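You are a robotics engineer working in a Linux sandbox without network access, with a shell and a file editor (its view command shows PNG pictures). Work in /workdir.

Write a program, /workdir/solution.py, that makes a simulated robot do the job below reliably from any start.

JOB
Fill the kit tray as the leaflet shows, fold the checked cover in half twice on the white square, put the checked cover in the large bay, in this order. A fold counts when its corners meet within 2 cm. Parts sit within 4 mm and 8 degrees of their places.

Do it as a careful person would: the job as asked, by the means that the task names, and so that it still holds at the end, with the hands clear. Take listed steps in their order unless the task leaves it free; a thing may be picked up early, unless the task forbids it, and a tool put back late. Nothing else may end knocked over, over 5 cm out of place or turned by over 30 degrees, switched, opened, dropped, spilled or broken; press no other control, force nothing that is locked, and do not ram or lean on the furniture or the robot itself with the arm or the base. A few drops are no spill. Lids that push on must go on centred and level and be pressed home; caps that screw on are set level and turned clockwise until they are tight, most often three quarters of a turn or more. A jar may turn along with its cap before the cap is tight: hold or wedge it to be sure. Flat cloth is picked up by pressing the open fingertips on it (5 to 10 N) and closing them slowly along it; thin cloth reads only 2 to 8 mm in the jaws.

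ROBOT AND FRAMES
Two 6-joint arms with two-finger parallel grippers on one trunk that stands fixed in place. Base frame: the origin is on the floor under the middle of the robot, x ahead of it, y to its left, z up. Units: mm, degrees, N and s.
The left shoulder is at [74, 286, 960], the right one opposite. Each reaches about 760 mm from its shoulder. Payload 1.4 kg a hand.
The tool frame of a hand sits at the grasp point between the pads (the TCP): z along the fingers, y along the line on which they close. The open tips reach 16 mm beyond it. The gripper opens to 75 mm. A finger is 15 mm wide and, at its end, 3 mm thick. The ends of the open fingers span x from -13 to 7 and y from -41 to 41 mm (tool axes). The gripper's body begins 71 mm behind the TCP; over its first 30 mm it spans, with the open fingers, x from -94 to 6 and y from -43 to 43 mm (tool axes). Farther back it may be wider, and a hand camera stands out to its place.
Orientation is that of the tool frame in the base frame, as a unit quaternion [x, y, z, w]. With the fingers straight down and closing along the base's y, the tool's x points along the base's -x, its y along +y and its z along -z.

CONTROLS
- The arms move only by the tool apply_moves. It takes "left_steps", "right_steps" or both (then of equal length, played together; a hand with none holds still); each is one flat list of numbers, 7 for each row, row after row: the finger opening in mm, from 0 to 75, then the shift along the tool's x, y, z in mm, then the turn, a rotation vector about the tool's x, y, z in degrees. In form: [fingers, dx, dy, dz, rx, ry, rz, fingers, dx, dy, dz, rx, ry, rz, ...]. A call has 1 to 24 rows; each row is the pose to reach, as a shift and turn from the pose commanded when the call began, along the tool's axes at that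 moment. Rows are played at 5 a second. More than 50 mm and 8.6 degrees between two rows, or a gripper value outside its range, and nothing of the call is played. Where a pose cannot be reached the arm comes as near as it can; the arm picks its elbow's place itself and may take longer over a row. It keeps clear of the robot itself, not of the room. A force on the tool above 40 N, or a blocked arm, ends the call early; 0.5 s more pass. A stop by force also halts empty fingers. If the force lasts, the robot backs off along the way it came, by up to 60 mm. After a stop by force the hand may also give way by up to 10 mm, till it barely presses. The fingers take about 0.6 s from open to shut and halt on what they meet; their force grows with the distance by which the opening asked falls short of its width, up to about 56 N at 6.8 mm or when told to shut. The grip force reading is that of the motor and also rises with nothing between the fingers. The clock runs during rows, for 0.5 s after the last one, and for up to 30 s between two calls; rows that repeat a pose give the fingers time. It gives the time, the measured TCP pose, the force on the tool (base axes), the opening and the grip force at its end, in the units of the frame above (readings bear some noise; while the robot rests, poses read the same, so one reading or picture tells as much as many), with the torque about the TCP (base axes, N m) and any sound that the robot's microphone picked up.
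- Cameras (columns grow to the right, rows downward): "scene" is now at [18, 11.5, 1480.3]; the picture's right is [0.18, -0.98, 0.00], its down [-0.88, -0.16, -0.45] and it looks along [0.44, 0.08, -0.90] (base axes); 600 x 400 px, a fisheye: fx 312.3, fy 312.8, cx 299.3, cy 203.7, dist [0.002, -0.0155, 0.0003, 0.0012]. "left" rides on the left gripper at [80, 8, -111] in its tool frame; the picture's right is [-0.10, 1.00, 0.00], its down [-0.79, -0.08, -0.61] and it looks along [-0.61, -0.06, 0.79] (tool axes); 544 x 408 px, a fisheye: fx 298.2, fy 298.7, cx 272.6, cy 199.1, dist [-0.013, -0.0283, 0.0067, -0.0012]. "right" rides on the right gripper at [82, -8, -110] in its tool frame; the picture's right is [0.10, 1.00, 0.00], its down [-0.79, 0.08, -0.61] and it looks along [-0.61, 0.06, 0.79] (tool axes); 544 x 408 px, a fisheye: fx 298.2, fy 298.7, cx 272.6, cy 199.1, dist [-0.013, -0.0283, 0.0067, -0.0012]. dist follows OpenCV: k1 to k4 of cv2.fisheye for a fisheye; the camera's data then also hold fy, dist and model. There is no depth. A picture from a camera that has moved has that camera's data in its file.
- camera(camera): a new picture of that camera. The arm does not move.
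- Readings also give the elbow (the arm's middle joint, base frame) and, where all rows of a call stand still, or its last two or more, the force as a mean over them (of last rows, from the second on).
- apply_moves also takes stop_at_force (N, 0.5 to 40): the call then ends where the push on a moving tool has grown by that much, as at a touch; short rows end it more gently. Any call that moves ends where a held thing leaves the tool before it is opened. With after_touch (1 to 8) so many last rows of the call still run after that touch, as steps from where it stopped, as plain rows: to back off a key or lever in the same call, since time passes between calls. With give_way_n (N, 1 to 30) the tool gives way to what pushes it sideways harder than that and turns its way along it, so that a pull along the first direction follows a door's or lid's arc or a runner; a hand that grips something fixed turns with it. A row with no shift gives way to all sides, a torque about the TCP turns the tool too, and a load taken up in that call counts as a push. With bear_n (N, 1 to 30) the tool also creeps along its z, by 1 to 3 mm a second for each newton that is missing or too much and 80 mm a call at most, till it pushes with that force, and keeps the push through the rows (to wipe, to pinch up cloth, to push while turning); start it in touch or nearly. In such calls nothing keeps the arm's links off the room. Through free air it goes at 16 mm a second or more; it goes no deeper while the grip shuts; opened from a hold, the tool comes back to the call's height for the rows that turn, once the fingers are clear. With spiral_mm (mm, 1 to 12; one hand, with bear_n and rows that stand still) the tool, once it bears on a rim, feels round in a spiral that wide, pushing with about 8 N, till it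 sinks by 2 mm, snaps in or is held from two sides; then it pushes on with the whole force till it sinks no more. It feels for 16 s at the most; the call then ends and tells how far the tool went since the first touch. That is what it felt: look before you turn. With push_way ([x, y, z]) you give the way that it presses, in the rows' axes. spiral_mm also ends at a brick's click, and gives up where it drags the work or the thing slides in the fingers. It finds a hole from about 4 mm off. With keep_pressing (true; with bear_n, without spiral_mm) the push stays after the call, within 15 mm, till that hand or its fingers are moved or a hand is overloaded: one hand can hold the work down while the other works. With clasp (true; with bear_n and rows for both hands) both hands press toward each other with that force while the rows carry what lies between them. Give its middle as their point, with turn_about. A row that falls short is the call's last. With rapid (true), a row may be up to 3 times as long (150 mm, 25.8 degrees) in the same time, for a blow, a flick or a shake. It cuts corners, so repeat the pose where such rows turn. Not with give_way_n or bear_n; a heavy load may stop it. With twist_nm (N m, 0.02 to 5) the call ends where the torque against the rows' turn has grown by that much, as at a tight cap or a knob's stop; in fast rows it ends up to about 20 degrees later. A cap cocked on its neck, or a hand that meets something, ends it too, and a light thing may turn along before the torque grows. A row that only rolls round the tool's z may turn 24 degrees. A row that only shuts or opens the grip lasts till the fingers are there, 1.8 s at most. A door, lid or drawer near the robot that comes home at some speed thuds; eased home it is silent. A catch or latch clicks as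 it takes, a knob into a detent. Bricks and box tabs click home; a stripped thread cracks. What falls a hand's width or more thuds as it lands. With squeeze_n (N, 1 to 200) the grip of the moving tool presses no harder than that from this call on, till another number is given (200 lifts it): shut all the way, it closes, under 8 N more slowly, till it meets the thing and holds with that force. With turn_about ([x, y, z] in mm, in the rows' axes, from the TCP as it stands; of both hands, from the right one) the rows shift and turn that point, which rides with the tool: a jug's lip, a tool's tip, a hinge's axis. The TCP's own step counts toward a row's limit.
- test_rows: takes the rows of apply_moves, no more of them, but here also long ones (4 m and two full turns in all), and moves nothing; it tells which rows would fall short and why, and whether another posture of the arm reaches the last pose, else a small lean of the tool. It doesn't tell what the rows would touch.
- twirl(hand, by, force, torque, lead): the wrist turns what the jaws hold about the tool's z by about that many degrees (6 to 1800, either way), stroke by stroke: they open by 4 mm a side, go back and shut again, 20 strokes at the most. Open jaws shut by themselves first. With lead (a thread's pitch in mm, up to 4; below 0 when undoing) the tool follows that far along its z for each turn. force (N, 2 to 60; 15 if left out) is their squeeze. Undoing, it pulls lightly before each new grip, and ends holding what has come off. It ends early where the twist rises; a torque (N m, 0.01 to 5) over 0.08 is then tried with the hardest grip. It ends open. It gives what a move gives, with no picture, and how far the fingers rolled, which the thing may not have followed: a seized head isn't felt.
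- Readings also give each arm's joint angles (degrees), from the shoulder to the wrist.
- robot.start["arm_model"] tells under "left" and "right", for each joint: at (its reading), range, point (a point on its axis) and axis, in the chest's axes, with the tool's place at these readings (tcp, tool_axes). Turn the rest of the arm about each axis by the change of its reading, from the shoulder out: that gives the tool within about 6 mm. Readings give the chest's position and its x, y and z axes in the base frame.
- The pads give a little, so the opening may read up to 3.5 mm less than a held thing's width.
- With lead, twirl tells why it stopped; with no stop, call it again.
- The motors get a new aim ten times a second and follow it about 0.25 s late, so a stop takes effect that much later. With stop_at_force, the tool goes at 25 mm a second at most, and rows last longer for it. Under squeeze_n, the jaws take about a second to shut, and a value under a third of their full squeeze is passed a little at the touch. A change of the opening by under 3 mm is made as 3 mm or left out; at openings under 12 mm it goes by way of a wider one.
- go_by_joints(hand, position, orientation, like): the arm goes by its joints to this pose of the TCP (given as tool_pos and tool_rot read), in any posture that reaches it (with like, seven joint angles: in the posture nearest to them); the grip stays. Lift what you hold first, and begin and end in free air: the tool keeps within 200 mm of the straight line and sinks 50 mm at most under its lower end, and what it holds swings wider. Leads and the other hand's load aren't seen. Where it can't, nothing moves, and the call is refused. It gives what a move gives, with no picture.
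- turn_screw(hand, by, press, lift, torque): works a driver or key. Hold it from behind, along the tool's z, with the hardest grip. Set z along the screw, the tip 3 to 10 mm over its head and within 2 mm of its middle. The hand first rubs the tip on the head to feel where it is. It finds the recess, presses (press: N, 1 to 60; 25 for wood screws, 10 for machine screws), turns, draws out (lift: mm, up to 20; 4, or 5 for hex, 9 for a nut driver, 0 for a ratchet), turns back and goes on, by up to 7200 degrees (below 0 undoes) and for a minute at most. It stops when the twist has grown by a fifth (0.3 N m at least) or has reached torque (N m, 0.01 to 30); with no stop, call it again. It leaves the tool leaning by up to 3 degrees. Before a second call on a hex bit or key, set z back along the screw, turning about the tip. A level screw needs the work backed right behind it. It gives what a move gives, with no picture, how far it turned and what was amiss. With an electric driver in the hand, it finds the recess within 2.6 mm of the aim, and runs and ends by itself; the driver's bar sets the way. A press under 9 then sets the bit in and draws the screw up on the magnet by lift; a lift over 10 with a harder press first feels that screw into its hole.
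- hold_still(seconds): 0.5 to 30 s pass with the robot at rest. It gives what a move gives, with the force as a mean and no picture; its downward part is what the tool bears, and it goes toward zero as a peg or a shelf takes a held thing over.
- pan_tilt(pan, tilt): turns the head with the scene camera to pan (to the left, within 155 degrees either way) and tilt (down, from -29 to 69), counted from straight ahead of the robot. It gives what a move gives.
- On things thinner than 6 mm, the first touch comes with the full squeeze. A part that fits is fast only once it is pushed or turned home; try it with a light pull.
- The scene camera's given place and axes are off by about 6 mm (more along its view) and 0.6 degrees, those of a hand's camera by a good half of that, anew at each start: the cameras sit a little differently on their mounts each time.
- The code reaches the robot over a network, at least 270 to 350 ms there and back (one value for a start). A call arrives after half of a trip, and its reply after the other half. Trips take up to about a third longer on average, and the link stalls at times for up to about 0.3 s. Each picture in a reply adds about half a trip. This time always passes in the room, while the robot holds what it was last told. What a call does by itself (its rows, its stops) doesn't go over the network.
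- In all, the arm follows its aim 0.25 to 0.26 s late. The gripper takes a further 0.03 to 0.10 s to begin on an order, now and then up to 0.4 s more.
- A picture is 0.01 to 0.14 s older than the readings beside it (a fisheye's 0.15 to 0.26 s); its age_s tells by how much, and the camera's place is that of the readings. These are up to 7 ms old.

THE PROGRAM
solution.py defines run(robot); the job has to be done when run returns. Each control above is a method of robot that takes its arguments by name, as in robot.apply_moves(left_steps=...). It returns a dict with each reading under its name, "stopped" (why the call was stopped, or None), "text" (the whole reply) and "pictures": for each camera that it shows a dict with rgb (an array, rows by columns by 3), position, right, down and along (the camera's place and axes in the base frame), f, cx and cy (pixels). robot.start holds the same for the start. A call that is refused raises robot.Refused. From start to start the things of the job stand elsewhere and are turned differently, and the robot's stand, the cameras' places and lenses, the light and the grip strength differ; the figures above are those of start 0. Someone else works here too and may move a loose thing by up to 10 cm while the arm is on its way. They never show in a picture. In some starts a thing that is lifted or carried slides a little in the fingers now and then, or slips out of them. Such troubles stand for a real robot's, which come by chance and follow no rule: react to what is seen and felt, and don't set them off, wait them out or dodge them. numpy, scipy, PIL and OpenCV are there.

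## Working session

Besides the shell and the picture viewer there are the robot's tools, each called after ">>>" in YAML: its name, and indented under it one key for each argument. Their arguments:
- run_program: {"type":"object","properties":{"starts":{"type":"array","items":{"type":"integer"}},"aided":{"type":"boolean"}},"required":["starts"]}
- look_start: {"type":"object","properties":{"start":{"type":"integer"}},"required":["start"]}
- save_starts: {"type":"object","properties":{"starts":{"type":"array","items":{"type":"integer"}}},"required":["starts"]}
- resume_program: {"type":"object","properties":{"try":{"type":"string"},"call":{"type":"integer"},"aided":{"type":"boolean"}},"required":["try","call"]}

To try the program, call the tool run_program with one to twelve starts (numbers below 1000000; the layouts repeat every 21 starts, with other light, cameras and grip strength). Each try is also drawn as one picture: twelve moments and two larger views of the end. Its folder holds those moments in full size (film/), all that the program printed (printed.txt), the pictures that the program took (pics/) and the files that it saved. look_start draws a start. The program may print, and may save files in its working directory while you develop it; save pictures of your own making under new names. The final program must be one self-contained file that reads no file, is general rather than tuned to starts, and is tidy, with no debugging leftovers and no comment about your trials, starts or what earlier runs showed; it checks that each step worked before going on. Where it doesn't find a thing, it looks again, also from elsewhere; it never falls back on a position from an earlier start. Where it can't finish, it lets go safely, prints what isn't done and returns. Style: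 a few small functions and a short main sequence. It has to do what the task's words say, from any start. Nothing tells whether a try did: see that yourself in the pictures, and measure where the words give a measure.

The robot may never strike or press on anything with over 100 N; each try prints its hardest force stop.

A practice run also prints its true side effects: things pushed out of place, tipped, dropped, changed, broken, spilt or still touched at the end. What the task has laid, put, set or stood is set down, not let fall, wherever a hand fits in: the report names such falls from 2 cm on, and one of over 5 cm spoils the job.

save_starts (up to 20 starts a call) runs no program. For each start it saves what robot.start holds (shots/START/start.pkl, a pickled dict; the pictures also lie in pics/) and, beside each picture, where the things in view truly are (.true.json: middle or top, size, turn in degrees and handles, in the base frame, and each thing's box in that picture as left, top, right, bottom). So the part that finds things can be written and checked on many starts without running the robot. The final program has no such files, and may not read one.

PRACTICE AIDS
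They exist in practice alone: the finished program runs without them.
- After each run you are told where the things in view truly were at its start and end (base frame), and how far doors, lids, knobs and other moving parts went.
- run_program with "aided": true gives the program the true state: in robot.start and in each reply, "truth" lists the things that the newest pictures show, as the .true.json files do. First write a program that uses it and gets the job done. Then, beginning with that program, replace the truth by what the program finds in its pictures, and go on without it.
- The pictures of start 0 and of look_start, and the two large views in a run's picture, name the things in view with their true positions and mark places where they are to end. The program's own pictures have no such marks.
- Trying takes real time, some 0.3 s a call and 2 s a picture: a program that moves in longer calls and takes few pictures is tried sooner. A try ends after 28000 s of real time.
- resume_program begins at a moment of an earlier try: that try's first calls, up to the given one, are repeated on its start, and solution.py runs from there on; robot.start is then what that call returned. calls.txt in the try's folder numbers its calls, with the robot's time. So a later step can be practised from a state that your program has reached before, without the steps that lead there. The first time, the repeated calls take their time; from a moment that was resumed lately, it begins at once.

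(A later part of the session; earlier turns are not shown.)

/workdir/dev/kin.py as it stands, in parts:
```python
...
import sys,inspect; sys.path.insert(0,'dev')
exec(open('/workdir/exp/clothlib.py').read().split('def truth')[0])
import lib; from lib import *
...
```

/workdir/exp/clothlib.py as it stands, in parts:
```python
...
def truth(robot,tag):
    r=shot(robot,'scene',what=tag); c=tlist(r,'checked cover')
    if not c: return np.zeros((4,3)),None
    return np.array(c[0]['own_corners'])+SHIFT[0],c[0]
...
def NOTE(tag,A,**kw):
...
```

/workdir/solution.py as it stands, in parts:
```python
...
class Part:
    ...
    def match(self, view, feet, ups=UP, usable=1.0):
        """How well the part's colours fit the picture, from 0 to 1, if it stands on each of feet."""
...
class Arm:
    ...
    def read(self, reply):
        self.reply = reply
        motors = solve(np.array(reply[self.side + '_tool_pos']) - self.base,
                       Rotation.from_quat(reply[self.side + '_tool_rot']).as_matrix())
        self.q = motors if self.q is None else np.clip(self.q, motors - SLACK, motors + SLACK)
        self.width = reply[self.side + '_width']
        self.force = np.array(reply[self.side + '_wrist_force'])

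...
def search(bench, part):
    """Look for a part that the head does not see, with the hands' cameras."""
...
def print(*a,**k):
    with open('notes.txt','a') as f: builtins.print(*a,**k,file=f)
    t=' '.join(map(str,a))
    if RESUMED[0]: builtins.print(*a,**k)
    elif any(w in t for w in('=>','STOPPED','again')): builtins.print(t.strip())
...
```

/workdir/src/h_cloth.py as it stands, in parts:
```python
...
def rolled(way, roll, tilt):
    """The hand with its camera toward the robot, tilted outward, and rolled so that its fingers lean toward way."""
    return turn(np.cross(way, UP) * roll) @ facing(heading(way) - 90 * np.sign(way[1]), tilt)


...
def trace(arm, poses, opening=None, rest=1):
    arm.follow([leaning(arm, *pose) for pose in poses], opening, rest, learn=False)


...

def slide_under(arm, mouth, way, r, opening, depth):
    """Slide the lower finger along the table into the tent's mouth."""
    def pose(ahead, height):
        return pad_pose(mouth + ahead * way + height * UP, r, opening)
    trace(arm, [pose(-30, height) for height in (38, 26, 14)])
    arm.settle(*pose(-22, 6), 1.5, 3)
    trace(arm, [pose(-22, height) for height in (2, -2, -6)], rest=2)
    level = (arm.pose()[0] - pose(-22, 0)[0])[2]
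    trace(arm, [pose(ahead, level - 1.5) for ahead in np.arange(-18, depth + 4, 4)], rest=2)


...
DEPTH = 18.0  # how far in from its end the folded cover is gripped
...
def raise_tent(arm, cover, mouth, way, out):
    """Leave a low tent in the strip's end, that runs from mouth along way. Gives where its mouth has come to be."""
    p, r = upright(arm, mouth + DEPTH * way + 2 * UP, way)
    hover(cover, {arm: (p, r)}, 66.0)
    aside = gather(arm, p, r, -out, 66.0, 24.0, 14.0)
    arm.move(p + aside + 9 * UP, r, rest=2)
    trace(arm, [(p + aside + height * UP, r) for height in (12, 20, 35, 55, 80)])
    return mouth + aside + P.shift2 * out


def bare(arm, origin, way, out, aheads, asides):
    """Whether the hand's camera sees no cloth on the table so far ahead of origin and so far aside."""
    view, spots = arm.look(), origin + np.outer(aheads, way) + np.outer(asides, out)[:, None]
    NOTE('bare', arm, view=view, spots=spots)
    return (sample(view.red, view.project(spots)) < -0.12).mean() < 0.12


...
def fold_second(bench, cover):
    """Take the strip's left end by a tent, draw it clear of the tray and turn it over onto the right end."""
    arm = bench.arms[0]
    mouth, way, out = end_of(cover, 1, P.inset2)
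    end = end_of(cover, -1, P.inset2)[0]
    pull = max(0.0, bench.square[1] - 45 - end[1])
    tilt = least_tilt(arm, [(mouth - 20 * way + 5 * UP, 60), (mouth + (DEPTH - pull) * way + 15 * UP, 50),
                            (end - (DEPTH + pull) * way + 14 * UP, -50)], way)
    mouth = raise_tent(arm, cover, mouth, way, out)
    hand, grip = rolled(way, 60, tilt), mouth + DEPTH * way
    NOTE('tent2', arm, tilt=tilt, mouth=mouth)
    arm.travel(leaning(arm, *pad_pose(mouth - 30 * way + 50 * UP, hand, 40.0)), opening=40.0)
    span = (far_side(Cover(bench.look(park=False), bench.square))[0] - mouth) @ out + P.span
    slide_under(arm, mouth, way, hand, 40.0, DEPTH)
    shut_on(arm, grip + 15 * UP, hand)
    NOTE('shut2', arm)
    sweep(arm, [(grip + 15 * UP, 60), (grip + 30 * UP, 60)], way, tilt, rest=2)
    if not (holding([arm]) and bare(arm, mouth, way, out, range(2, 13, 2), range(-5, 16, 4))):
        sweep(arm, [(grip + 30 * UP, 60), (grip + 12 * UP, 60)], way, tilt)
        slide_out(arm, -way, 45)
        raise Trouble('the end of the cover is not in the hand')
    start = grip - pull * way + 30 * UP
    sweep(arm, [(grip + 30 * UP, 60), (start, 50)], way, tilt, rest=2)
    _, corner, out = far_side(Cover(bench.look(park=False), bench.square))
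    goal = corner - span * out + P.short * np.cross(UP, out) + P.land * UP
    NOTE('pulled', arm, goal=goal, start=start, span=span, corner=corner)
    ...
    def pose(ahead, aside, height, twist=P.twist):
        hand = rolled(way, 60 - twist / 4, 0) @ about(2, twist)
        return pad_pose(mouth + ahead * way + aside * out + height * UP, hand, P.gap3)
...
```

```bash
cd /workdir; cat src/z_main.py; cat exp/clothlib.py; cat exp/full.py; cat dev/full.sh dev/build.sh
```

```text
# ---------------------------------------------------------------- the job

def find_fixtures(bench):
    for pan, tilt in ((0, 60), (0, 54), (-10, 64), (10, 57)):
        bench.robot.pan_tilt(pan=pan, tilt=tilt)
        bench.robot.hold_still(seconds=1)
        view = bench.look()
        try:
            tray, square, bench.leaflet = scan_table(view)
        except Trouble:
            continue
        bench.head_error, bench.tray, bench.square = level_head(view, tray, square)
        return
    raise Trouble('the tray or the white square is not in sight')


def set_up(bench):
    for side in SHOULDER:
        Arm(bench.robot, side, bench).reset_aim()
    for arm in bench.arms:
        arm.park()
    find_fixtures(bench)
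    for arm in bench.arms[::-1]:
        for _ in range(3):
            known = calibrate(arm, bench.tray)
            before, bench.tray = bench.tray, place_tray(bench.look())
            if known and norm(bench.tray - before) < 3:
                break
        else:
            raise Trouble(f'the {arm.side} arm could not be calibrated')


def keep_trying(step, tries, failure):
    """Repeat a step, which looks at how things stand and acts on it, until it finds nothing left to do."""
    troubles = []
    for count in range(tries):
        try:
            if step(count):
                return
        except Trouble as trouble:
            troubles.append(str(trouble))
            if troubles.count(troubles[-1]) > 3:
                raise
            print(f'Looking again: {trouble}.')
    raise Trouble(failure)


def fill_tray(bench):
    def step(_):
        bench.survey()
        part = next((part for part in bench.parts if not part.seated), None)
        if part:
            NOTE('part', bench, part=part)
            if part.foot is None:
                search(bench, part)
            transfer(bench, part)
        return part is None
    keep_trying(step, 26, 'not all parts are in their seats')


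def fold_cover(bench):
    def step(count):
        cover = Cover(bench.look(), bench.square)
        NOTE('cover', bench, cover=cover)
        if cover.folds() == 1:
            fold_second(bench, cover)
        elif cover.folds() == 0:
            cost, plan = plan_first_fold(bench, side_grips(cover))
            NOTE('cost', None, cost=cost)
            if not plan or cost > 3 and count == 0:
                drag_nearer(bench, cover)
            else:
                fold_first(cover, plan)
        return cover.folds() == 2
    play({arm: [solve(*arm.sent)] for arm in bench.arms}, {}, squeeze_n=200)
    keep_trying(step, 8, 'the cover does not lie folded twice')


def stow_cover(bench):
    def step(count):
        view = bench.look()
        bench.tray, cover = place_tray(view), Cover(view, (bench.square + bench.tray) / 2)
        if norm(cover.middle - placed(BAY, bench.tray)) < 40:
            return True
        if cover.folds() == 2:
            stow(bench, *take_stack(bench, cover, (0, 8, 4, 12)[count % 4]))
        return False
    keep_trying(step, 6, 'the cover does not lie in the bay')


def run(robot):
    bench = Bench(robot)
    steps = [('find the things', set_up), ('fill the tray', fill_tray), ('fold the cover', fold_cover),
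             ('lay the cover in the bay', stow_cover)]
    try:
        while steps:
            steps[0][1](bench)
            steps.pop(0)
            NOTE('stage', bench, left=len(steps))
    except (Trouble, robot.Refused) as trouble:
        print(f'Stopped: {trouble}. Not done: ' + ', '.join(name for name, _ in steps) + '.')
    for arm in bench.arms:
        arm.park()
SHIFT=[0]; BENCH=[0]
class P:
    scrape=-1.5; open2=66.; amount2=24.; shift2=5
    aside=0; skew=0; swing=0; short=0; land=14; mid=18; tent_force=14.; inset=76.; outward=0; beyond=0; top=48; inset3=70.; depth3=20.; in3=42.; tilt3=15; gap3=44.; rise3=18; open3=66.; amount3=24.; shift3=11; held=0; first3=12
    lay=staticmethod(lambda n:[(85,n+75,0),(68,n+12,0),(38,n-18,0),(5,n-50,0),(-25,n-82,5),(75-n+4,20,20),(75-n,14,30)])
    shift2=0; outward=8; arc=[(0, 0, 0, 50), (0.06, 2, 0, 37), (0.2, 21, 2, 6), (0.45, 25, 5, -50), (0.8, 27, 10, -50), (.95, 7, 6, -50), (1, 0, 0, -50)]
    inset2=60; inside=26; outside=12; drop=3.5; lift=60; at=20; behind=16; along=42; pull=8; low=40; gap3=64.; yaw=-10; twist=12; watch=0; inset1=19; open1=48.; force1=10.; force3=7; shove=2; span=5; short=15; stop=''; left3=10; rise3=21; inset3=62; depth3=22
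def truth(robot,tag):
    r=shot(robot,'scene',what=tag); c=tlist(r,'checked cover')
    if not c: return np.zeros((4,3)),None
    return np.array(c[0]['own_corners'])+SHIFT[0],c[0]
def handshot(A,tag):
    return shot(A.robot,A.side,what=tag,qs=[B.q for B in A.bench.arms],force=A.force,apart=gap_between(*[B.balls(B.q,round(B.width)) for B in A.bench.arms]),campose=A.camera_pose(),pose=A.pose(),width=A.width)
def variant():
    import os
    n=int(open('/tmp/variant').read()) if os.path.exists('/tmp/variant') else 0
    open('/tmp/variant','w').write(str(n+1)); return n
def I(a): return np.round(a).astype(int).tolist()
def stack(k,c=None):
    "x,y of the corners relative to the far right one of the flat cover: top static, inner moved, outer moved"
    d=(k[[1,0,3]]-k[2])[:,:2]
    return '%s max %.0f'%(I(d),norm(k[:,None]-k).max())+(' top %d open %.2f'%(c['top_z']-740,c['lies_open']) if c else '')
def NOTE(tag,A,**kw):
    r=handshot(A,tag); c=tlist(r,'checked cover'); p,R=A.pose(); tip=p+15.5*R[:,2]
    LOG[-1]['kw']=kw
    k=np.array(c[0]['own_corners'])+SHIFT[0] if c else None
    if tag in('g3','tent3') and c: print(' ',tag,stack(k),end='')
    if tag in('shut2','pulled','over','hang3','laid3') and c: print(' ',tag,A.width,'corners-tip',I((k-tip)[[0,3] if tag in('shut2','pulled') else [0,3,1,2]]),end='')
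    if tag in('peek3','in3','on3','held3','shut3'): print(' ',tag,kw.get('w',A.width),stack(k) if c else '',I(k[2]-tip) if c and tag=='shut3' else '')
    if tag=='pinched' and c: print('corner err',I(kw['corner']-k[0]),'swing %.0f cost %.1f'%(kw['swing'],kw['cost']),A.width,end='')
    if tag=='fetched' and c: print(' fetched',A.width,stack(k),I(k[0]-tip))
    if tag=='in': print(' in',I(p-kw['aim'][0]),'lvl %.1f'%kw['level'],end='')
    if 'tilt' in kw: print(' tilt',kw['tilt'],end='')
    if tag=='pulled' and c: print(' goal-k',I((kw['goal']-k[[1,2]])[:,:2]))
def apply(v):
    print(v)
    for k,x in v.items(): setattr(P,k,staticmethod(x) if callable(x) else x)
_kit_note=NOTE
QUIET=[1]
def NOTE(tag,A,**kw):
    if tag=='arc':
        if P.watch:
            rows=between([(*spot,roll*2) for spot,roll in kw['keys']],9.)
            for part in np.array_split(np.array(rows),P.watch):
                trace(A,[pad_pose(row[:3],rolled(kw['way'],row[3]/2,kw['tilt'])) for row in part],rest=0)
                k,c=truth(A.robot,'arc'); tip=A.pose()[0]+15.5*A.pose()[1][:,2]
                print('\n  tip',I(tip-at(kw['keys'][-1][0])),'roll',I(part[-1][3]/2),'k0,k3',I((k-tip*[1,1,0]-TABLE*UP)[[0,3]]),end='')
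        return P.watch
    _full_note(tag,A,**kw)
    if tag==P.stop or tag=='cover' and P.stop=='two' and kw['cover'].folds()==2: raise Stop()
class Stop(Exception): pass
def _full_note(tag,A,**kw):
    if tag=='part': save_state(A.robot,A,kw['part'].name.split()[0],T=TT[0]) if kw['part'].name in('pincushion',) else 0; return
    if tag=='stage':
        name={3:'ready',2:'filled',1:'folded',0:'end'}[kw['left']]
        if name in('ready','end'):
            A.look(); r=shot(A.robot,'scene',what=name); b=tlist(r,'large bay')
            if b and name=='ready': TT[0]=np.array([*(np.array(b[0]['top'][:2])+[0,65]),0]); SHIFT[0]=(A.tray-TT[0])*[1,1,0]
            c=tlist(r,'checked cover')
            if b and c and name=='end': print('\n=>',stack(np.array(c[0]['own_corners']),c[0]),'in bay',I(np.array(c[0]['corners'])-b[0]['top']))
        if name!='end': print(); save_state(A.robot,A,name,T=TT[0])
    elif tag=='cover':
        c=kw['cover']; k,t=truth(A.robot,'cover')
        print('\ncover',c.folds(),I(c.sides),'%.2f'%c.filled,I((c.middle-at(A.square))[:2]),*([I((k[[0,1]]-k[[3,2]])[:,:2])] if c.folds()==1 else [stack(k,t)] if c.folds()==2 else []),end=' ')
        if c.folds()==1: save_state(A.robot,A,'strip',T=TT[0])
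        if c.folds()==1 and P.stop=='strip': raise Stop()
    elif tag=='check':
        p=kw['part']; LOG.append(dict(what=tag,side=A.side,pic=pic(kw['view']),name=p.name,foot=kw['seat'],up=UP,pose=A.pose()))
        c=[t for t in A.robot.truth or [] if t['name'].split()[-1]==p.name.split()[-1] and 'centre' in t]; c=min(c,key=lambda t:norm(t['centre']-p.foot)) if c else {}; print('',I(c.get('foot_top_z',[0])[0]),end='')
        print(' chk %.2f'%kw['score'],I(kw['off']),kw['count'],*([I(wrap(A.bench.tray[2]-90-p.lettering))] if p.labelled else []),end='')
    elif tag=='offset': print('offset',I(np.array(kw['d'])[:,:2]),end=' ')
    elif tag=='close':
        if kw['count']<50 or norm(kw['off'])>6: print(' close %.2f'%kw['score'],kw['count'],I(kw['off']),end='')
    elif tag=='cost': print('cost %.1f'%kw['cost'],end=' ')
    elif tag=='dragged': handshot(A,tag)
    elif tag=='bare': v=kw['view']; x=sample(v.red,v.project(kw['spots'])); print('bare %.2f %.2f'%((x<-.12).mean(),np.median(x)),end=' ')
    elif tag in('lifted1','run1'):
        if P.watch:
            k,t=truth(A.robot,tag); handshot(A,tag); tips=np.array([B.pose()[0]+15.5*B.pose()[1][:,2] for B in A.bench.arms])
            print('\n',tag,[B.width for B in A.bench.arms],I(tips-TABLE*UP),I(k[[0,3,1,2]]-tips[[0,0,1,1]]*[1,1,0]-TABLE*UP),end=' ')
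    elif tag=='hover1': pass
    elif tag in('pressed1','shut1','raised1'):
        for B in A.bench.arms: r=handshot(B,tag); LOG[-1]['kw']=kw
        c=tlist(r,'checked cover'); k=np.array(c[0]['own_corners'])+SHIFT[0] if c else np.zeros((4,3))
        tips=[B.pose()[0]+15.5*B.pose()[1][:,2] for B in A.bench.arms]
        print(tag,[B.width for B in A.bench.arms],'off',I([(norm(k[a]-t)-norm(k[b]-t))/2 for (a,b),t in zip(((0,3),(1,2)),tips)]),*(['level',F1([np.degrees(B.pose()[1][2,1]) for B in A.bench.arms]),'tilt',I([np.degrees(np.arccos(-B.pose()[1][2,2])) for B in A.bench.arms]),'yaw',I([heading(B.pose()[1][:,1])-90 for B in A.bench.arms])] if tag=='pressed1' else []),end=' ')
    elif tag=='off': LOG[-1]['off']=kw; print(' |',*I(kw['off']),end='')
    elif tag=='released': print(' home',int(kw['home']),end='')
    elif QUIET[0] and tag in('mid3','in'): pass
    elif QUIET[0] and tag in('tent2','pulled','over','pinch3','peek3','in3','on3','held3','hang3','laid3'):
        r=handshot(A,tag); LOG[-1]['kw']=kw
        c=tlist(r,'checked cover'); k=np.array(c[0]['own_corners']) if c else None
        if tag=='pinch3': print('\npinch off %.1f w'%kw['aside'],A.width,stack(k) if c else '',end=' ')
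        if tag=='pulled': print('span %.0f'%kw['span'],'corner err',I((kw['corner']-k[[1,2]]-SHIFT[0])[:,:2]) if c else '',end=' ')
        if tag=='over' and c: print('over k-tip',I((k+SHIFT[0]-A.pose()[0]-15.5*A.pose()[1][:,2])[[0,3,2]]),end=' '); return
        if tag=='peek3': print('w',kw['w'],end=' ')
        if tag in('peek3','held3','hang3','laid3','over') and c: print(tag,stack(k),end=' ')
        if tag in('in3','on3'): print('gap %.0f'%LOG[-1]['apart'],end=' ')
    elif QUIET[0] and tag in('shut2','shut3'): r=handshot(A,tag); LOG[-1]['kw']=kw; print(tag,A.width,end=' ')
    else: _kit_note(tag,A,**kw)
TT=[np.zeros(3)]
import builtins
def print(*a,**k):
    with open('notes.txt','a') as f: builtins.print(*a,**k,file=f)
    t=' '.join(map(str,a))
    if RESUMED[0]: builtins.print(*a,**k)
    elif any(w in t for w in('=>','STOPPED','again')): builtins.print(t.strip())
RESUMED=[0]
STAGES=dict(ready=1,pincushion=1,button=1,filled=2,strip=2,folded=3)
def run(robot):
  try:
    robot=Spy(robot); steps=[set_up,fill_tray,fold_cover,stow_cover]; first=0
    if robot.start['t']>1:
        RESUMED[0]=1
        run_,name,last,a=eval(open('/tmp/resume').read())[variant()]; a and apply(a)
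        bench,X=load_state(robot,run_,name); TT[0]=X['T']; first=STAGES[name]
    else: bench=Bench(robot); last=4
    BENCH[0]=bench
    try:
        for k in range(first,last):
            if k==1 and __import__('os').path.exists('/tmp/nokit'): continue
            steps[k](bench); NOTE('stage',bench,left=3-k)
    except Stop: return
    except Trouble as e: print('\nSTOPPED',e)
    for A in bench.arms: A.park()
    print('calls',robot.n)
  finally: save()
#!/bin/bash
cd /workdir; cat src/z_main.py exp/common.py exp/clothlib.py exp/kitlib.py exp/full.py > /tmp/m.py; dev/build.sh /tmp/m.py; echo ${1:-0} > /tmp/variant
#!/bin/bash
# usage: build.sh main.py
cd /workdir; cat src/[a-y]_*.py ${1:-src/z_main.py} > solution.py; python3 -m py_compile solution.py && wc -l solution.py
```

```bash
cd /workdir; cat src/e_arm.py src/c_cover.py
```

```text
# ---------------------------------------------------------------- the arms

SLACK = np.array([0.145, 0.055, 0.015, 0.03, 0.06, 0.05])
STIFFNESS = np.array([1.25, 1.25, 1.25, 0.18, 0.18, 0.18])  # N m per degree
# Joint offsets, shoulder shift, shoulder lean, sag and the camera's turn on its mount: as is usual, and how unsure.
USUAL_ERRORS = np.array([0] * 9 + [-0.1, -0.9] + [0.6] * 4 + [0] * 3, float)
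ERROR_SPREAD = np.array([1, 1, 1, 3.5, 3.5, 3.5] + [15, 12, 5] + [0.35, 0.5] + [0.2] * 4 + [0.3] * 3)


def sag(q, errors):
    """How far each link truly stands from its motor's angle."""
    elbow, wrist, p, r = links(q)
    out = unit(wrist * [1, 1, 0])
    hand = p + r @ [-44, 0, -90]
    pitched = about(2, q[..., 0]) @ about(1, q[..., 1:4].sum(-1) - 180)
    arm = hand - wrist + 74 * pitched[..., 2]
    load = np.zeros(q.shape)
    load[..., 1] = dot(0.25 * elbow + 0.4 * wrist + 0.35 * hand, out) / 400
    load[..., 2] = dot(0.55 * wrist + 0.45 * hand - elbow, out) / 300
    load[..., 3] = dot(hand - wrist, out) / 100
    load[..., 4] = (arm[..., 0] * pitched[..., 1, 0] - arm[..., 1] * pitched[..., 0, 0]) / 100
    return errors[:6] + load * [0, *errors[11:15], 0]


def strain(q, force):
    """How far beyond q the soft joints have to be aimed for the fingertips to push with this force."""
    _, _, p, r = links(q + np.degrees(0.001) * np.eye(7, 6))
    tips = p + 15 * r[..., 2]
    return (tips[:6] - tips[6]) @ force / STIFFNESS


class Arm:
    """One arm. q holds its joint angles as read; poses are true ones, by the calibration in errors and mount."""

    def __init__(self, robot, side, bench):
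        self.robot, self.side, self.bench, self.base = robot, side, bench, SHOULDER[side]
        bench.arms.append(self)
        self.load = np.zeros((0, 4))
        self.errors = USUAL_ERRORS.copy()
        self.lag = np.zeros((2, 6))
        self.opening, self.q, self.unsure = 75.0, None, True
        self.read(robot.start)
        self.sent = p, r = links(self.q)[2:]
        view = View(robot.start['pictures'][side])
        self.mount = (view.p - self.base - p) @ r, r.T @ view.r

    def read(self, reply):
        self.reply = reply
        motors = solve(np.array(reply[self.side + '_tool_pos']) - self.base,
                       Rotation.from_quat(reply[self.side + '_tool_rot']).as_matrix())
        self.q = motors if self.q is None else np.clip(self.q, motors - SLACK, motors + SLACK)
        self.width = reply[self.side + '_width']
        self.force = np.array(reply[self.side + '_wrist_force'])

    def pose(self, q=None):
        q = self.q if q is None else q
        p, r = links(q + sag(q, self.errors))[2:]
        lean = about(0, self.errors[9]) @ about(1, self.errors[10])
        return p @ lean.T + self.base + self.errors[6:9], lean @ r

    def angles(self, p, r):
        lean = about(0, self.errors[9]) @ about(1, self.errors[10])
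        true = solve((p - self.base - self.errors[6:9]) @ lean, lean.T @ r)
        return true - sag(true - sag(true, self.errors), self.errors)

    def camera_pose(self, q=None):
        p, r = self.pose(q)
        return p + r @ self.mount[0], r @ turn(self.errors[15:]) @ self.mount[1]

    def look(self):
        view = View(self.robot.camera(camera=self.side)['pictures'][self.side])
        (view.p, view.r), (p, r) = self.camera_pose(), self.pose()
        for side in (1, -1):
            view.clear &= ~grow(covered(view, p + finger(self.width + 1.5, side, (15.5, -13, -37)) @ r.T), 2)
        return view

    def line(self, p, r, step=40.0, count=None):
        p0, r0 = self.pose()
        spin = turn_of(r0.T @ r)
        n = count or int(max(1, np.ceil(norm(p - p0) / step), np.ceil(norm(spin) / 6)))
        return [(p0 + (p - p0) * k / n, r0 @ turn(spin * k / n)) for k in range(1, n + 1)]

    def friction(self, q, way):
        """How far ahead of q each joint has to be aimed to move that way."""
        reach = norm(links(q)[2][:2])
        half = np.array([0.4, 0.42 + 0.00225 * reach, 0.87, 0.82, 0.82, 0.79])
        learnt = np.where(way > 0, self.lag[0], np.where(way < 0, self.lag[1], self.lag.mean(0)))
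        return way * (half + SLACK) - [0, 0.15, 0.25, 0, 0, 0] + learnt

    def aims(self, path):
        """The joint angles to command so that the joints, which stick, follow the path."""
        held, ways = self.q, []
        for q in path:
            ways.append(np.sign(q - held) * (abs(q - held) > 0.12))
            held = np.where(ways[-1] != 0, q, held)
        for order in (1, -1):
            last = np.zeros(6)
            for way in ways[::order]:
                last = way[:] = np.where(way != 0, way, last)
        self.way = ways[-1]
        return [q + self.friction(q, way) for q, way in zip(path, ways)]

    def follow(self, path, opening=None, rest=1, learn=True, **options):
        aims = self.aims(path)
        play({self: aims + aims[-1:] * rest}, {self: opening}, **options)
        if learn:
            miss = np.clip(path[-1] - self.q, -0.8, 0.8)
            self.lag[0] += 0.4 * miss * (self.way > 0)
            self.lag[1] += 0.4 * miss * (self.way < 0)

    def move(self, p, r, step=40.0, **options):
        self.follow([self.angles(*pose) for pose in self.line(p, r, step)], **options)

    def nudge(self, path, opening=None, rest=2):
        """Follow a short path so that the joints which stay, or go on the same way, keep their strain."""
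        aim, step = solve(*self.sent), path[-1] - self.q
        way = np.sign(step) * (abs(step) > 0.06)
        fresh = self.friction(self.q, way) - 0.1 * way
        pull = np.where(way * (aim - self.q - fresh) > -0.3, aim - self.q, fresh)
        ramp = np.linspace(aim, self.q + pull, int(abs(self.q + pull - aim).max() / 0.4) + 2)[1:]
        play({self: [*ramp, *(q + pull for q in path + path[-1:] * rest)]}, {self: opening})

    def shift(self, by, step=2.0):
        p, r = self.pose()
        qs = self.angles(p + np.linspace(0, 1, int(norm(by) / step) + 2)[:, None] * by, r)
        self.nudge(list(qs[1:] - qs[0] + self.q))

    def steer(self, point, goal, within=0.5, tries=3):
        """Bring a point of the tool over or under goal by the wrist alone, which makes the finest steps."""
        for _ in range(tries):
            p, r = self.pose(self.q + np.eye(3, 6, 3) * [1, 1, 1, 1, 1, 0])
            misses = (p + r @ point - goal) * [1, 1, 0.2]
            if norm(misses[2, :2]) < within:
                break
            turns = np.linalg.lstsq((misses[:2] - misses[2]).T, -misses[2], rcond=None)[0]
            self.nudge([self.q + np.pad(np.clip(turns, -3, 3), (3, 1))])

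    def balls(self, q, opening=75.0, true=True):
        """Balls that cover hand and forearm: where they truly are, or where the robot's controller takes them to be."""
        elbow, wrist, p, r = links(q)
        p, r = self.pose(q) if true else (p + self.base, r)
        hand = hand_balls(opening)
        forearm = [(*(self.base + wrist + (elbow - wrist) * k), 45) for k in (0, 0.25, 0.5, 0.75)]
        return np.concatenate([np.column_stack([hand[:, :3] @ r.T + p, hand[:, 3]]), forearm])

    def room(self, q, opening=None, but=None):
        """How far the arm, with its load, stays from the things on the table at the joint angles q."""
        p, r = self.pose(q)
        load = np.column_stack([self.load[:, :3] @ r.T + p, self.load[:, 3]])
        balls = self.balls(q, self.opening if opening is None else opening)
        return self.bench.clearance(np.concatenate([balls, load]), but)

    def apart(self, q):
        """How far the arm stays from the other one at the joint angles q."""
        return min(gap_between(self.balls(q), arm.balls(arm.q)) for arm in self.bench.arms if arm is not self)

    def reaches(self, q, margin=3.0):
        """Whether the joints can take these angles, clear of the robot's own body."""
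        if not in_range(q, margin):
            return False
        x, y, z, radii = self.balls(q, true=False).T
        ledge, shoulder = np.max([x - 172, z - 862, abs(y) - 465], 0), np.hypot(x - 60, abs(y) - 300) - 60
        return bool((np.minimum(ledge, shoulder) > radii).all())

    def raised(self, q):
        """The same hand, higher up and not far out."""
        p, r = self.pose(q)
        out = (p - self.base) * [1, 1, 0]
        p = self.base + unit(out) * np.clip(norm(out), 300, 400) + UP * (max(p[2], TABLE + 190) - self.base[2])
        return np.clip(self.angles(p, r), LOWEST + 5, HIGHEST - 5)

    def travel(self, q, rest=1, **options):
        """Go to the joint angles q by the shortest of some ways that keeps clear of the things on the table."""
        if self.unsure:
            self.reset_aim()
        up, over = self.raised(self.q), self.raised(q)

        def room(x):
            return min(self.room(x), self.apart(x))
        wanted = min(30, room(self.q) - 2, room(q) - 2)
        ways = []
        for stops in ([q], [over, q], [up, q], [up, over, q]):
            path = [self.q]
            for stop in stops:
                path += list(np.linspace(path[-1], stop, int(abs(stop - path[-1]).max() / 4) + 2)[1:])
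            ways.append((min(room(x) - 20 * (not self.reaches(x, -3)) for x in path[1:]), path[1:]))
            if ways[-1][0] >= wanted:
                break
        self.follow(max(ways, key=lambda way: way[0])[1], rest=rest, **options)

    def park(self):
        side = np.sign(self.base[1])
        q = self.angles(np.array([240, 610 * side, 990]), facing(50 * side, 12))
        if abs(q - self.q).max() > 4:
            self.travel(q)

    def settle(self, p, r, within=0.8, tries=4, **options):
        """Move to the pose, and again while the joints stick too far from it."""
        for _ in range(tries):
            self.move(p, r, rest=2, **options)
            if norm(self.pose()[0] - p) < within or self.reply['stopped']:
                break

    def reset_aim(self):
        """Command the pose that the arm is in, so that it is known again what the next rows count from."""
        self.sent = p, r = links(self.q)[2:]
        self.unsure = False
        try:
            self.read(self.robot.go_by_joints(hand=self.side, position=(p + self.base).tolist(),
                                              orientation=Rotation.from_matrix(r).as_quat().tolist(),
                                              like=list(self.reply[self.side + '_joint angles'])))
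        except self.robot.Refused:
            pass


def play(aims, openings, **options):
    """Send the arms' aims, of equal count, as rows; steps that are too long for a row are divided."""
    arms = list(aims)
    rows = {arm: [] for arm in arms}
    last = {arm: arm.sent for arm in arms}
    for k in range(len(aims[arms[0]])):
        goal = {arm: links(aims[arm][k])[2:] for arm in arms}
        spin = {arm: turn_of(last[arm][1].T @ goal[arm][1]) for arm in arms}
        n = int(max(max(norm(goal[arm][0] - last[arm][0]) / 49, norm(spin[arm]) / 8.4) for arm in arms)) + 1
        for arm in arms:
            opening = openings.get(arm)
            if opening is not None:
                arm.opening = float(opening[min(k, len(opening) - 1)] if np.ndim(opening) else opening)
            p, r = last[arm]
            rows[arm] += [(p + (goal[arm][0] - p) * i / n, r @ turn(spin[arm] * i / n), arm.opening)
                          for i in range(1, n + 1)]
        last = goal
    for first in range(0, len(rows[arms[0]]), 24):
        steps = {}
        for arm in arms:
            p0, r0 = arm.sent
            chunk = rows[arm][first:first + 24]
            steps[arm.side + '_steps'] = [float(x) for p, r, opening in chunk
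                                          for x in (opening, *(p - p0) @ r0, *turn_of(r0.T @ r))]
            arm.sent = chunk[-1][:2]
        reply = arms[0].robot.apply_moves(**steps, **options)
        for arm in arms:
            arm.read(reply)
            if reply['stopped']:
                arm.sent, arm.unsure = links(arm.q)[2:], True
            elif arm.side + ' hand out of reach' in reply['text']:
                arm.reset_aim()
        if reply['stopped']:
            break
    return reply


# ---------------------------------------------------------------- finding the cover

def from_above(view, image, middle, half, step, height=2.0):
    """The image as it would show straight from above on a level round middle, and the places of its pixels."""
    offsets = np.arange(-half, half + 0.1, step)
    grid = at(middle, height) + np.stack(np.meshgrid(offsets, offsets, [0], indexing='ij'), -1)[:, :, 0]
    return sample(image.astype(np.float32), view.project(grid)), grid


class Cover:
    """The cover as it lies near middle: its outline, four corners (anticlockwise), sides and how well it fills them."""

    def __init__(self, view, middle):
        shade, grid = from_above(view, -view.red * (abs(view.blue) < 0.35), middle, 400, 1.5)
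        mask = shrink(grow(shade > 0.19, 16), 16)
        contours = cv2.findContours(mask.astype(np.uint8), cv2.RETR_EXTERNAL, cv2.CHAIN_APPROX_NONE)[0]
        if not contours or max(map(cv2.contourArea, contours)) < 3000:
            raise Trouble('the cover is not in sight')
        columns, rows = max(contours, key=cv2.contourArea)[:, 0].T
        self.view, self.outline = view, grid[rows, columns] - 2 * UP
        flat = self.outline[:, :2].astype(np.float32)
        box = np.array([at(xy) for xy in cv2.boxPoints(cv2.minAreaRect(flat))])
        self.middle = box.mean(0)
        box = np.array(sorted(box, key=lambda corner: heading(corner - self.middle)))
        self.sides = np.sort(norm(box[:2] - box[1:3]))
        self.filled = cv2.contourArea(flat) / self.sides.prod()
        self.corners = np.array([self.corner(box[k], box[k - 1], box[k - 3]) for k in range(4)])

    def corner(self, near, before, after):
        """Where the edges meet that run from near the one point toward the other two."""
        axes = unit(np.array([before, after]) - near)
        own = (self.outline - near) @ axes.T
        lines = []
        for along, across in (own.T, own.T[::-1]):
            edge = (along > across + 10) & (along < 75) & (across < 35)
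            lines.append(np.polyfit(along[edge], across[edge], 1) if edge.sum() > 8 else (0, 0))
        (a, b), (c, d) = lines
        return near + np.linalg.solve([[-a, 1], [1, -c]], [b, d]) @ axes

    def folds(self):
        """How often the cover lies neatly folded; None if it lies otherwise."""
        for count, sides in enumerate(((303, 303), (152, 303), (154, 154))):
            if (abs(self.sides - sides) < 25).all() and self.filled > 0.8:
                return count
        return None

    def crossing(self, point, way):
        """Where a line from a point within the cover leaves it."""
        offsets = self.outline - point
        edge = (abs(offsets @ np.cross(UP, way)) < 12) & (offsets @ way > 0)
        return point + way * np.median(offsets[edge] @ way)

    def offset(self, view, spot):
        """How far from their place a hand's view shows the checks round spot."""
        def checks(view, half):
            shade = from_above(view, view.red, spot, half, 1.0)[0]
            clear = shrink(from_above(view, view.clear, spot, half, 1.0)[0] > 0.9, 3)
            fine, broad = (blur(shade * clear, sigma) / (blur(clear, sigma) + 1e-6) for sigma in (1.5, 9))
            return (fine - broad) * clear
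        scores = cv2.matchTemplate(checks(self.view, 84), checks(view, 70), cv2.TM_CCORR)
        return np.append(14.0 - np.array(np.unravel_index(scores.argmax(), scores.shape)), 0)

    def moved(self, view):
        """Whether cloth shows now just outside the outline."""
        outside = self.outline + 16 * unit(self.outline - self.middle) + 2 * UP
        return (sample(view.red, view.project(outside[None])) < -0.19).mean() > 0.08
```

```bash
cd /workdir; cat src/a_geometry.py src/d_bench.py; grep -n "NOTE" src/g_kit.py
```

```text
"""Fill the kit tray, fold the checked cover twice and lay it in the large bay."""
from functools import lru_cache
from itertools import product

import cv2
import numpy as np
from scipy import ndimage
from scipy.optimize import least_squares
from scipy.spatial.distance import cdist
from scipy.spatial.transform import Rotation

TABLE = 740.0
UP = np.array([0.0, 0.0, 1.0])


class Trouble(Exception):
    """A step did not work out."""


class TrayMoved(Trouble):
    """The tray is not where it was."""


# ---------------------------------------------------------------- geometry

def turn(vector):
    return Rotation.from_rotvec(vector, degrees=True).as_matrix()


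def turn_of(matrix):
    return Rotation.from_matrix(matrix).as_rotvec(degrees=True)


def about(axis, degrees):
    c, s = np.cos(np.radians(degrees)), np.sin(np.radians(degrees))
    i, j = (axis + 1) % 3, (axis + 2) % 3
    m = np.zeros(np.shape(c) + (3, 3))
    m[..., axis, axis], m[..., i, i], m[..., i, j], m[..., j, i], m[..., j, j] = 1, c, -s, s, c
    return m


def dot(a, b):
    return (a * b).sum(-1)


def norm(v):
    return np.linalg.norm(v, axis=-1)


def unit(v):
    return v / (norm(v)[..., None] + 1e-12)


def heading(v):
    return np.degrees(np.arctan2(v[..., 1], v[..., 0]))


def wrap(degrees):
    return (degrees + 180) % 360 - 180


def at(xy, height=0.0):
    """The point that lies so high over the table at xy."""
    return np.array([xy[0], xy[1], TABLE + height])


DOWN = np.diag([-1.0, 1.0, -1.0])


def facing(yaw, tilt=0.0):
    """Fingers down, jaws level, the hand's camera looking toward yaw and the tips leaning that way by tilt."""
    return about(2, yaw) @ about(1, -tilt) @ DOWN


# ---------------------------------------------------------------- kinematics

SHOULDER = {'left': np.array([60.0, 300.0, 960.0]), 'right': np.array([60.0, -300.0, 960.0])}
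WRIST = np.array([44.0, 0.0, 166.3])
UPPER_ARM, FOREARM = 264.0, np.array([245.0, 0.0, 60.0])
LOWEST = np.array([-115.0, -60.0, 20.0, -85.0, -85.0, -114.0])
HIGHEST = np.array([115.0, 114.0, 165.0, 85.0, 85.0, 114.0])


def links(q):
    """Elbow, wrist and TCP from the shoulder, and the tool's axes, at the joint angles q (or at many such)."""
    yaw, lift, bend, pitch, side, roll = np.moveaxis(q, -1, 0)
    r = about(2, yaw)
    elbow = 20 * r[..., 0] + (r @ about(1, lift))[..., 2] * UPPER_ARM
    wrist = elbow + r @ about(1, lift + bend - 90) @ FOREARM
    r = r @ about(1, lift + bend + pitch - 180)
    tool = r @ about(0, side) @ about(2, roll) @ DOWN
    return elbow, wrist, wrist - 74 * r[..., 2] + tool @ WRIST, tool


def solve(p, r):
    """The joint angles that put the TCP at p from the shoulder; a straight arm where it is too far."""
    w = p - r @ WRIST
    yaw = heading(w)
    m = about(2, -yaw) @ r @ DOWN
    pitch, side, roll = np.degrees([np.arctan2(m[..., 0, 2], m[..., 2, 2]), -np.arcsin(np.clip(m[..., 1, 2], -1, 1)),
                                    np.arctan2(m[..., 1, 0], m[..., 1, 1])])
    out, up = norm(w[..., :2]) - 20 + 74 * np.sin(np.radians(pitch)), w[..., 2] + 74 * np.cos(np.radians(pitch))
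    fore = norm(FOREARM)
    bend = np.arccos(np.clip((out ** 2 + up ** 2 - UPPER_ARM ** 2 - fore ** 2) / (2 * UPPER_ARM * fore), -1, 1))
    lift = np.degrees(np.arctan2(out, up) - np.arctan2(fore * np.sin(bend), UPPER_ARM + fore * np.cos(bend)))
    elbow = np.degrees(bend + np.arctan2(FOREARM[2], FOREARM[0]))
    return np.stack([yaw, lift, elbow, pitch + 180 - lift - elbow, side, roll], -1)


def in_range(q, margin=0.0):
    return ((q > LOWEST + margin) & (q < HIGHEST - margin)).all(-1)


# ---------------------------------------------------------------- keeping clear

def finger(opening, side, depths=(15.5, 11, 6, 0, -6, -13, -21, -29, -37, -44, -62)):
    """Points on one finger, in the tool's axes."""
    levels, back, thick = np.array([[-62, -44, -37, -13, 15.5], [-94, -94, -46, -28, -8], [20.3, 20.3, 17, 7.4, 2.8]])
    return np.array([(x, side * (opening / 2 + t), z) for z in depths for t in (0, np.interp(z, levels, thick))
                     for x in np.linspace(np.interp(z, levels, back), 7, 4)])


@lru_cache
def hand_balls(opening):
    """Balls (x, y, z, radius) that cover the fingers, the gripper's body and its camera, in the tool's axes."""
    balls = [(*point, 0) for side in (1, -1) for point in finger(opening, side)]
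    balls += [(x, y, z, 10) for x in (-84, -60, -30, -4) for y in (-33, 0, 33) for z in (-68, -95)]
    balls += [(x, 0, -130, 14) for x in (15, 38, 61)]
    return np.array(balls + [(-44, 0, -125, 42), (-44, 0, -166, 40), (92, 0, -123, 23)], float)


def gap_between(a, b):
    return (cdist(a[:, :3], b[:, :3]) - a[:, 3:] - b[:, 3]).min()


class Bench:
    """What stands on the table: places (x, y, yaw) of the fixtures, and the parts."""

    def __init__(self, robot):
        self.robot, self.head_error = robot, np.zeros(6)
        self.tray = self.square = self.leaflet = None
        self.parts, self.arms = kit(), []

    def look(self, park=True):
        """The head's view of the table, with the arms out of its way."""
        for arm in self.arms * park:
            arm.park()
        view = View(self.robot.camera(camera='scene')['pictures']['scene'])
        view.p, view.r = view.p + self.head_error[:3], turn(self.head_error[3:]) @ view.r
        return view

    def survey(self):
        """Look where the tray and the parts stand now."""
        view = self.look()
        self.tray = place_tray(view)
        cover, _ = scan_shape(view, teal(view), ~teal(view), rectangle(150, 150), self.square - [132, 132, 42],
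                              self.square + [132, 132, 42], (12, 12, 6))
        self.cover, self.view = placed(rectangle(158, 158), cover), view
        for part in self.parts:
            part.seated = part.seated and part.match(view, patch(self.seat(part), 4, 2)).max() > 0.1
            if part.seated:
                part.foot = self.seat(part)
            elif not self.spot(view, part, self.ground()):
                part.foot = None

    def ground(self):
        """Points all over the table where parts may stand."""
        feet = patch(placed(np.array([150, -280, 0]), self.square), 520, 5)
        return feet[(feet[:, 0] > self.square[0] - 230) & (feet[:, 0] < self.leaflet[0] + 130)]

    def behind_leaflet(self, eye, points):
        """Which of the points the leaflet hides from eye."""
        eye, points = ((x - at(self.leaflet)) @ about(2, self.leaflet[2]) for x in (eye, points))
        near, far = ((x - LEAFLET[0]) @ LEAFLET_FRONT for x in (eye, points))
        crossings = eye + (points - eye) * (near / (near - far))[:, None]
        return (near * far < 0) & (abs(crossings[:, 1]) < LEAFLET[1, 1]) & (crossings[:, 2] < LEAFLET[2, 2])

    def spot(self, view, part, feet):
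        """Find the part on or near one of feet."""
        usable = ~covered(view, self.cover) if 'teal' in part.name else 1.0
        feet = self.grounded(feet)
        scores = part.match(view, feet, UP, usable) * ~self.behind_leaflet(view.p, feet + part.height / 2 * UP)
        feet = patch(feet[scores.argmax()], 6, 1.5)
        scores = part.match(view, feet, UP, usable)
        NOTE('spot', None, part=part, score=scores.max(), foot=feet[scores.argmax()])
        if scores.max() < 0.3:
            return False
        foot = feet[scores.argmax()]
        if norm(foot - view.p) < 400:
            foot = part.fit_standing(view, [foot])[0]
        if part.foot is None or norm(foot - part.foot) > 12:
            part.lettering = None
        part.foot, part.up = foot, UP
        return True

    def grounded(self, points):
        """The points, brought to the level of the table or of the tray's floor."""
        within = (abs((points - at(self.tray)) @ about(2, self.tray[2]))[:, :2] < TRAY_HALF).all(1)
        return np.column_stack([points[:, :2], TABLE + FLOOR * within])

    def seat(self, part):
        return placed(part.seat, self.tray)

    def posts(self, but):
        """Upright obstacles as rows (x, y of one end, x, y of the other, radius, height)."""
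        shapes = [(a, b, 2, WALL_TOP) for a, b in WALLS] + [(c, c, radius + 2, CUP_TOP) for c, radius in CUPS]
        shapes += [(c, c, 5, PEG_TOP) for c in PEGS]
        posts = [(*placed(np.array([*a, 0]), self.tray)[:2], *placed(np.array([*b, 0]), self.tray)[:2], *size)
                 for a, b, *size in shapes]
        return np.array(posts + [part.post() for part in self.parts if part is not but and part.foot is not None], float)

    def clearance(self, balls, but=None):
        """The least room that the balls leave to the table and all on it but one part."""
        points, radii = balls[:, :3] - TABLE * UP, balls[:, 3]
        room = points[:, 2]
        if self.tray is not None:
            posts = self.posts(but)
            offset, span = points[:, None, :2] - posts[:, :2], posts[:, 2:4] - posts[:, :2]
            share = np.clip((offset * span).sum(2) / ((span * span).sum(1) + 1e-9), 0, 1)
            beside, above = norm(offset - share[..., None] * span) - posts[:, 4], points[:, 2:] - posts[:, 5]
            gaps = np.where((beside > 0) & (above > 0), np.hypot(beside, above), np.maximum(beside, above))
            own = (balls[:, :3] - at(self.leaflet)) @ about(2, self.leaflet[2])
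            front = (own - LEAFLET[0]) @ LEAFLET_FRONT
            stand = np.max([front, abs(own[:, 1]) - LEAFLET[1, 1], own[:, 2] - LEAFLET[2, 2]], 0)
            room = np.min([room, gaps.min(1), stand - 8], 0)
        return (room - radii).min()
59:    NOTE('plan', None, part=part, cost=cost, plan=direct)
102:        NOTE('held', arm, hold=self, view=view, slid=slid, score=0, kept=kept)
138:    NOTE('look', arm, part=part, view=view)
141:    NOTE('close', None, score=scores.max(), count=count, off=foot - part.foot)
152:    NOTE('look', arm, part=part, view=view)
192:    NOTE('tray', arm, share=share, count=count, off=view.p + view.r @ (p + r @ part.seat) - bench.seat(part), up=view.r @ r[:, 2])
206:        NOTE('off', arm, off=hold.where()[0] - seat, lean=hold.where()[1] - up)
246:    NOTE('check', arm, view=view, part=part, score=score, off=foot - seat, count=count, seat=seat)
270:    NOTE('released', arm, part=part, home=home)
```

```bash
cd /workdir; cp -r src bak/src_0430; cp -r exp bak/exp_0430
cat > dev/final.py <<'EOF'
"""Build the unaided solution.py from src: drop the NOTE lines and inline the values of P."""
import glob, re
text = ''.join(open(f).read() for f in sorted(glob.glob('/workdir/src/[a-z]_*.py')))
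text = ''.join(l for l in text.splitlines(True) if not re.match(r'\s*(if )?NOTE\(', l))
src = open('/workdir/exp/clothlib.py').read()
scope = {}
exec(src[src.index('class P:'):src.index('def truth(')], scope)
P = scope['P']
lay = re.search(r'lay=staticmethod\((.*)\)\n', src).group(1)
text = text.replace('P.lay(', '(' + lay + ')(')
text = re.sub(r'\bP\.(\w+)', lambda m: repr(getattr(P, m.group(1))), text)
assert 'NOTE' not in text
open('/workdir/solution.py', 'w').write(text)
compile(text, 'solution.py', 'exec')
print(len(text.splitlines()), 'lines')
EOF
python3 - <<'EOF'
import re
p='/workdir/src/h_cloth.py'; s=open(p).read()
s=s.replace('''def slide_under(arm, mouth, way, r, opening, depth):
    """Slide the lower finger along the table into the tent's mouth."""''','''def slide_under(arm, mouth, way, r, opening, aside):
    """Slide the lower finger along the table into the tent's mouth, and there aside."""''')
s=s.replace('''    trace(arm, [pose(ahead, level - 1.5) for ahead in np.arange(-18, depth + 4, 4)], rest=2)
''','''    poses = [pose(ahead, level - 1.5) for ahead in np.arange(-18, DEPTH + 4, 4)]
    trace(arm, poses + [(poses[-1][0] + share * aside, r) for share in np.linspace(0, 1, 7)], rest=2)
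''')
s=s.replace('''    hand, grip = rolled(way, 60, tilt), mouth + DEPTH * way
''','''    hand, grip = rolled(way, 60, tilt), mouth + DEPTH * way + P.slide * out
''')
s=s.replace('''[0] - mouth) @ out + P.span
    slide_under(arm, mouth, way, hand, 40.0, DEPTH)''','''[0] - grip) @ out + P.span
    slide_under(arm, mouth, way, hand, 40.0, P.slide * out)''')
s=s.replace("bare(arm, mouth, way, out, range(2, 13, 2), range(-5, 16, 4))","bare(arm, grip, way, out, range(-16, -5, 2), range(-5, 16, 4))")
s=s.replace("return mouth + aside + P.shift2 * out","return mouth + aside")
open(p,'w').write(s)
p='/workdir/exp/clothlib.py'; s=open(p).read()
s=s.replace("inset2=60; inside=26;","slide=19; inset2=76; inside=34;").replace("at=20;","at=24;").replace("open1=48.","open1=38.").replace("span=5;","span=3;")
open(p,'w').write(s)
p='/workdir/src/z_main.py'; s=open(p).read()
s=s.replace("(0, 8, 4, 12)[count % 4]","(0, 4, -8, 8)[count % 4]")
open(p,'w').write(s)
EOF
cat dev/s11.py; cat dev/cloth.sh; cat dev/show.py; cat dev/lib.py | head -60; touch /tmp/nokit; dev/full.sh
```

```text
import glob,re,sys
sys.path.insert(0,'dev')
from lib import *
for d in sorted(sum([glob.glob(f'runs/{a}_*') for a in sys.argv[1:]],[])):
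    L=load(d[5:]+'/'); o=''
    for w in ('peek3','on3','shut3','laid3'):
        ls=[l for l in L if l.get('what')==w]
        if not ls: continue
        l=ls[-1]; c=[t for t in l['truth'] if t['name']=='checked cover']
        if not c: continue
        p,r=l['pose']; tip=p+15.5*r[:,2]; k=np.array(c[0]['own_corners'])
        if w=='peek3': o+=' mouth-k2 %s'%((l['kw']['mouth']-k[2]).round()[:2])
        else: o+=' %s k2-tip %s q %s'%(w,(k[2]-tip).round(),l['qs'][1].round().astype(int) if w=='shut3' else '')
    print(d[9:],o)
#!/bin/bash
for d in runs/$1_start*; do echo "== ${d#runs/}"; sed -n '/^cover [0N]/,$p' $d/notes.txt | sed 's/\], \[/|/g; s/[][]//g; s/, /,/g; s/ level.* yaw [^ ]*//; s/pressed1 [^ ]* /P /; s/shut1 /S /; s/raised1 [^ ]* /R /; s/corner err [^ ]* //; s/ in bay.*//; s/gap [0-9]* //g; s/ open 0...//' | grep -v '^calls\|^ *folded@\|^$'; done
import sys; sys.path.insert(0,'/workdir/dev')
from lib import *
run=sys.argv[1]; want=sys.argv[2].split(',') if len(sys.argv)>2 else None; cols=int(sys.argv[3]) if len(sys.argv)>3 else 4
ims=[]
for rn in run.split(','):
  for l in load(rn):
    if 'pic' not in l: continue
    name=l['side'][0]+':'+str(l.get('what'))
    if want and not any(name==w or (w.endswith('*') and name.startswith(w[:-1])) for w in want): continue
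    rgb=l['pic']['rgb']
    if l['side']=='scene':
        v=View(l['pic']); c=[t for t in l['truth'] if t['name']=='checked cover'] if l.get('truth') else []
        u=v.project(np.array(c[0]['centre'] if c else [400,200,740.])).astype(int)
        im=cv2.copyMakeBorder(rgb,200,200,200,200,0)[u[1]+140:u[1]+260,u[0]+120:u[0]+280,::-1]
    else: im=rgb[::-1,::-1,::-1][48:,32:512]
    im=cv2.resize(np.ascontiguousarray(im),(400,300),interpolation=cv2.INTER_CUBIC); cv2.putText(im,name,(3,14),0,.5,(0,255,255),1); ims.append(im)
sheet(ims,cols)
import glob,pickle,sys,time,json
for _f in sorted(glob.glob('/workdir/src/[a-y]_*.py')): exec(compile(open(_f).read(),_f,'exec'))
np.set_printoptions(precision=2,suppress=True,linewidth=200)
def NOTE(*a,**k): pass
def load(run):
    import glob
    return pickle.load(open((glob.glob(f'/workdir/runs/{run}/log.pkl') or glob.glob(f'/workdir/runs/{run}*/log.pkl'))[0],'rb'))
def draw(view,pts,col=(0,255,0),im=None,k=2):
    if im is None: im=cv2.resize(view.rgb.astype(np.uint8)[...,::-1],None,fx=k,fy=k,interpolation=cv2.INTER_CUBIC)
    for u in np.reshape(pts,(-1,2)): cv2.circle(im,tuple(int(round(c)) for c in ((u+.5)*k-.5)*4),3,col,-1,cv2.LINE_AA,2)
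    return im
def sheet(ims,cols,fn='/workdir/m.png',flip=False):
    ims=[np.ascontiguousarray(i[::-1,::-1]) if flip else i for i in ims]
    while len(ims)%cols: ims.append(np.zeros_like(ims[0]))
    cv2.imwrite(fn,np.vstack([np.hstack(ims[i:i+cols]) for i in range(0,len(ims),cols)]))
def picture(run,name):
    d=json.load(open(f'/workdir/runs/{run}/pics/{name}.json')); d['rgb']=cv2.imread(f'/workdir/runs/{run}/pics/{name}.png')[...,::-1].copy(); return d
class FakeRobot:
    def __init__(s): s.start=pickle.load(open('/workdir/shots/0/start.pkl','rb'))
class FakePart:
    def __init__(s,xy,r,h): s.a=(*xy,*xy,r,h)
    def post(s): return s.a
def fake(s,filled=True):
    from layouts import layout
    Ly=layout(s); rb=FakeRobot(); b=Bench(rb)
    b.square=np.array([*[t for t in Ly if t['name']=='white square'][0]['top'][:2],0.]); b.tray=b.square+[-60,-365,0]
    lf=[t for t in Ly if t['name']=='leaflet']; b.leaflet=np.array([*lf[0]['centre'][:2],lf[0]['yaw']+90]) if lf else b.square+[330,-90,0]
    if filled: 
        for p in b.parts: p.foot=b.seat(p)
    arms=[Arm(rb,x,b) for x in('left','right')]
    for A in arms: A.errors=A.errors*0
    return b,arms,np.array([t for t in Ly if t['name']=='checked cover'][0]['own_corners']),Ly
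def state(run,name):
    S=pickle.load(open(f'/workdir/runs/{run}/state_{name}.pkl','rb')); rb=FakeRobot()
    b=Bench(rb); b.__dict__.update(S['bench']); b.parts=kit()
    for p,v in zip(b.parts,S['parts']): p.foot,p.up,p.lettering=v
    for p,v in zip(b.parts,S['seated']): p.seated=v
    for d in S['arms']:
        A=Arm.__new__(Arm); A.__dict__.update(d); A.robot,A.bench=rb,b; b.arms.append(A)
    return b
2031 solution.py
```

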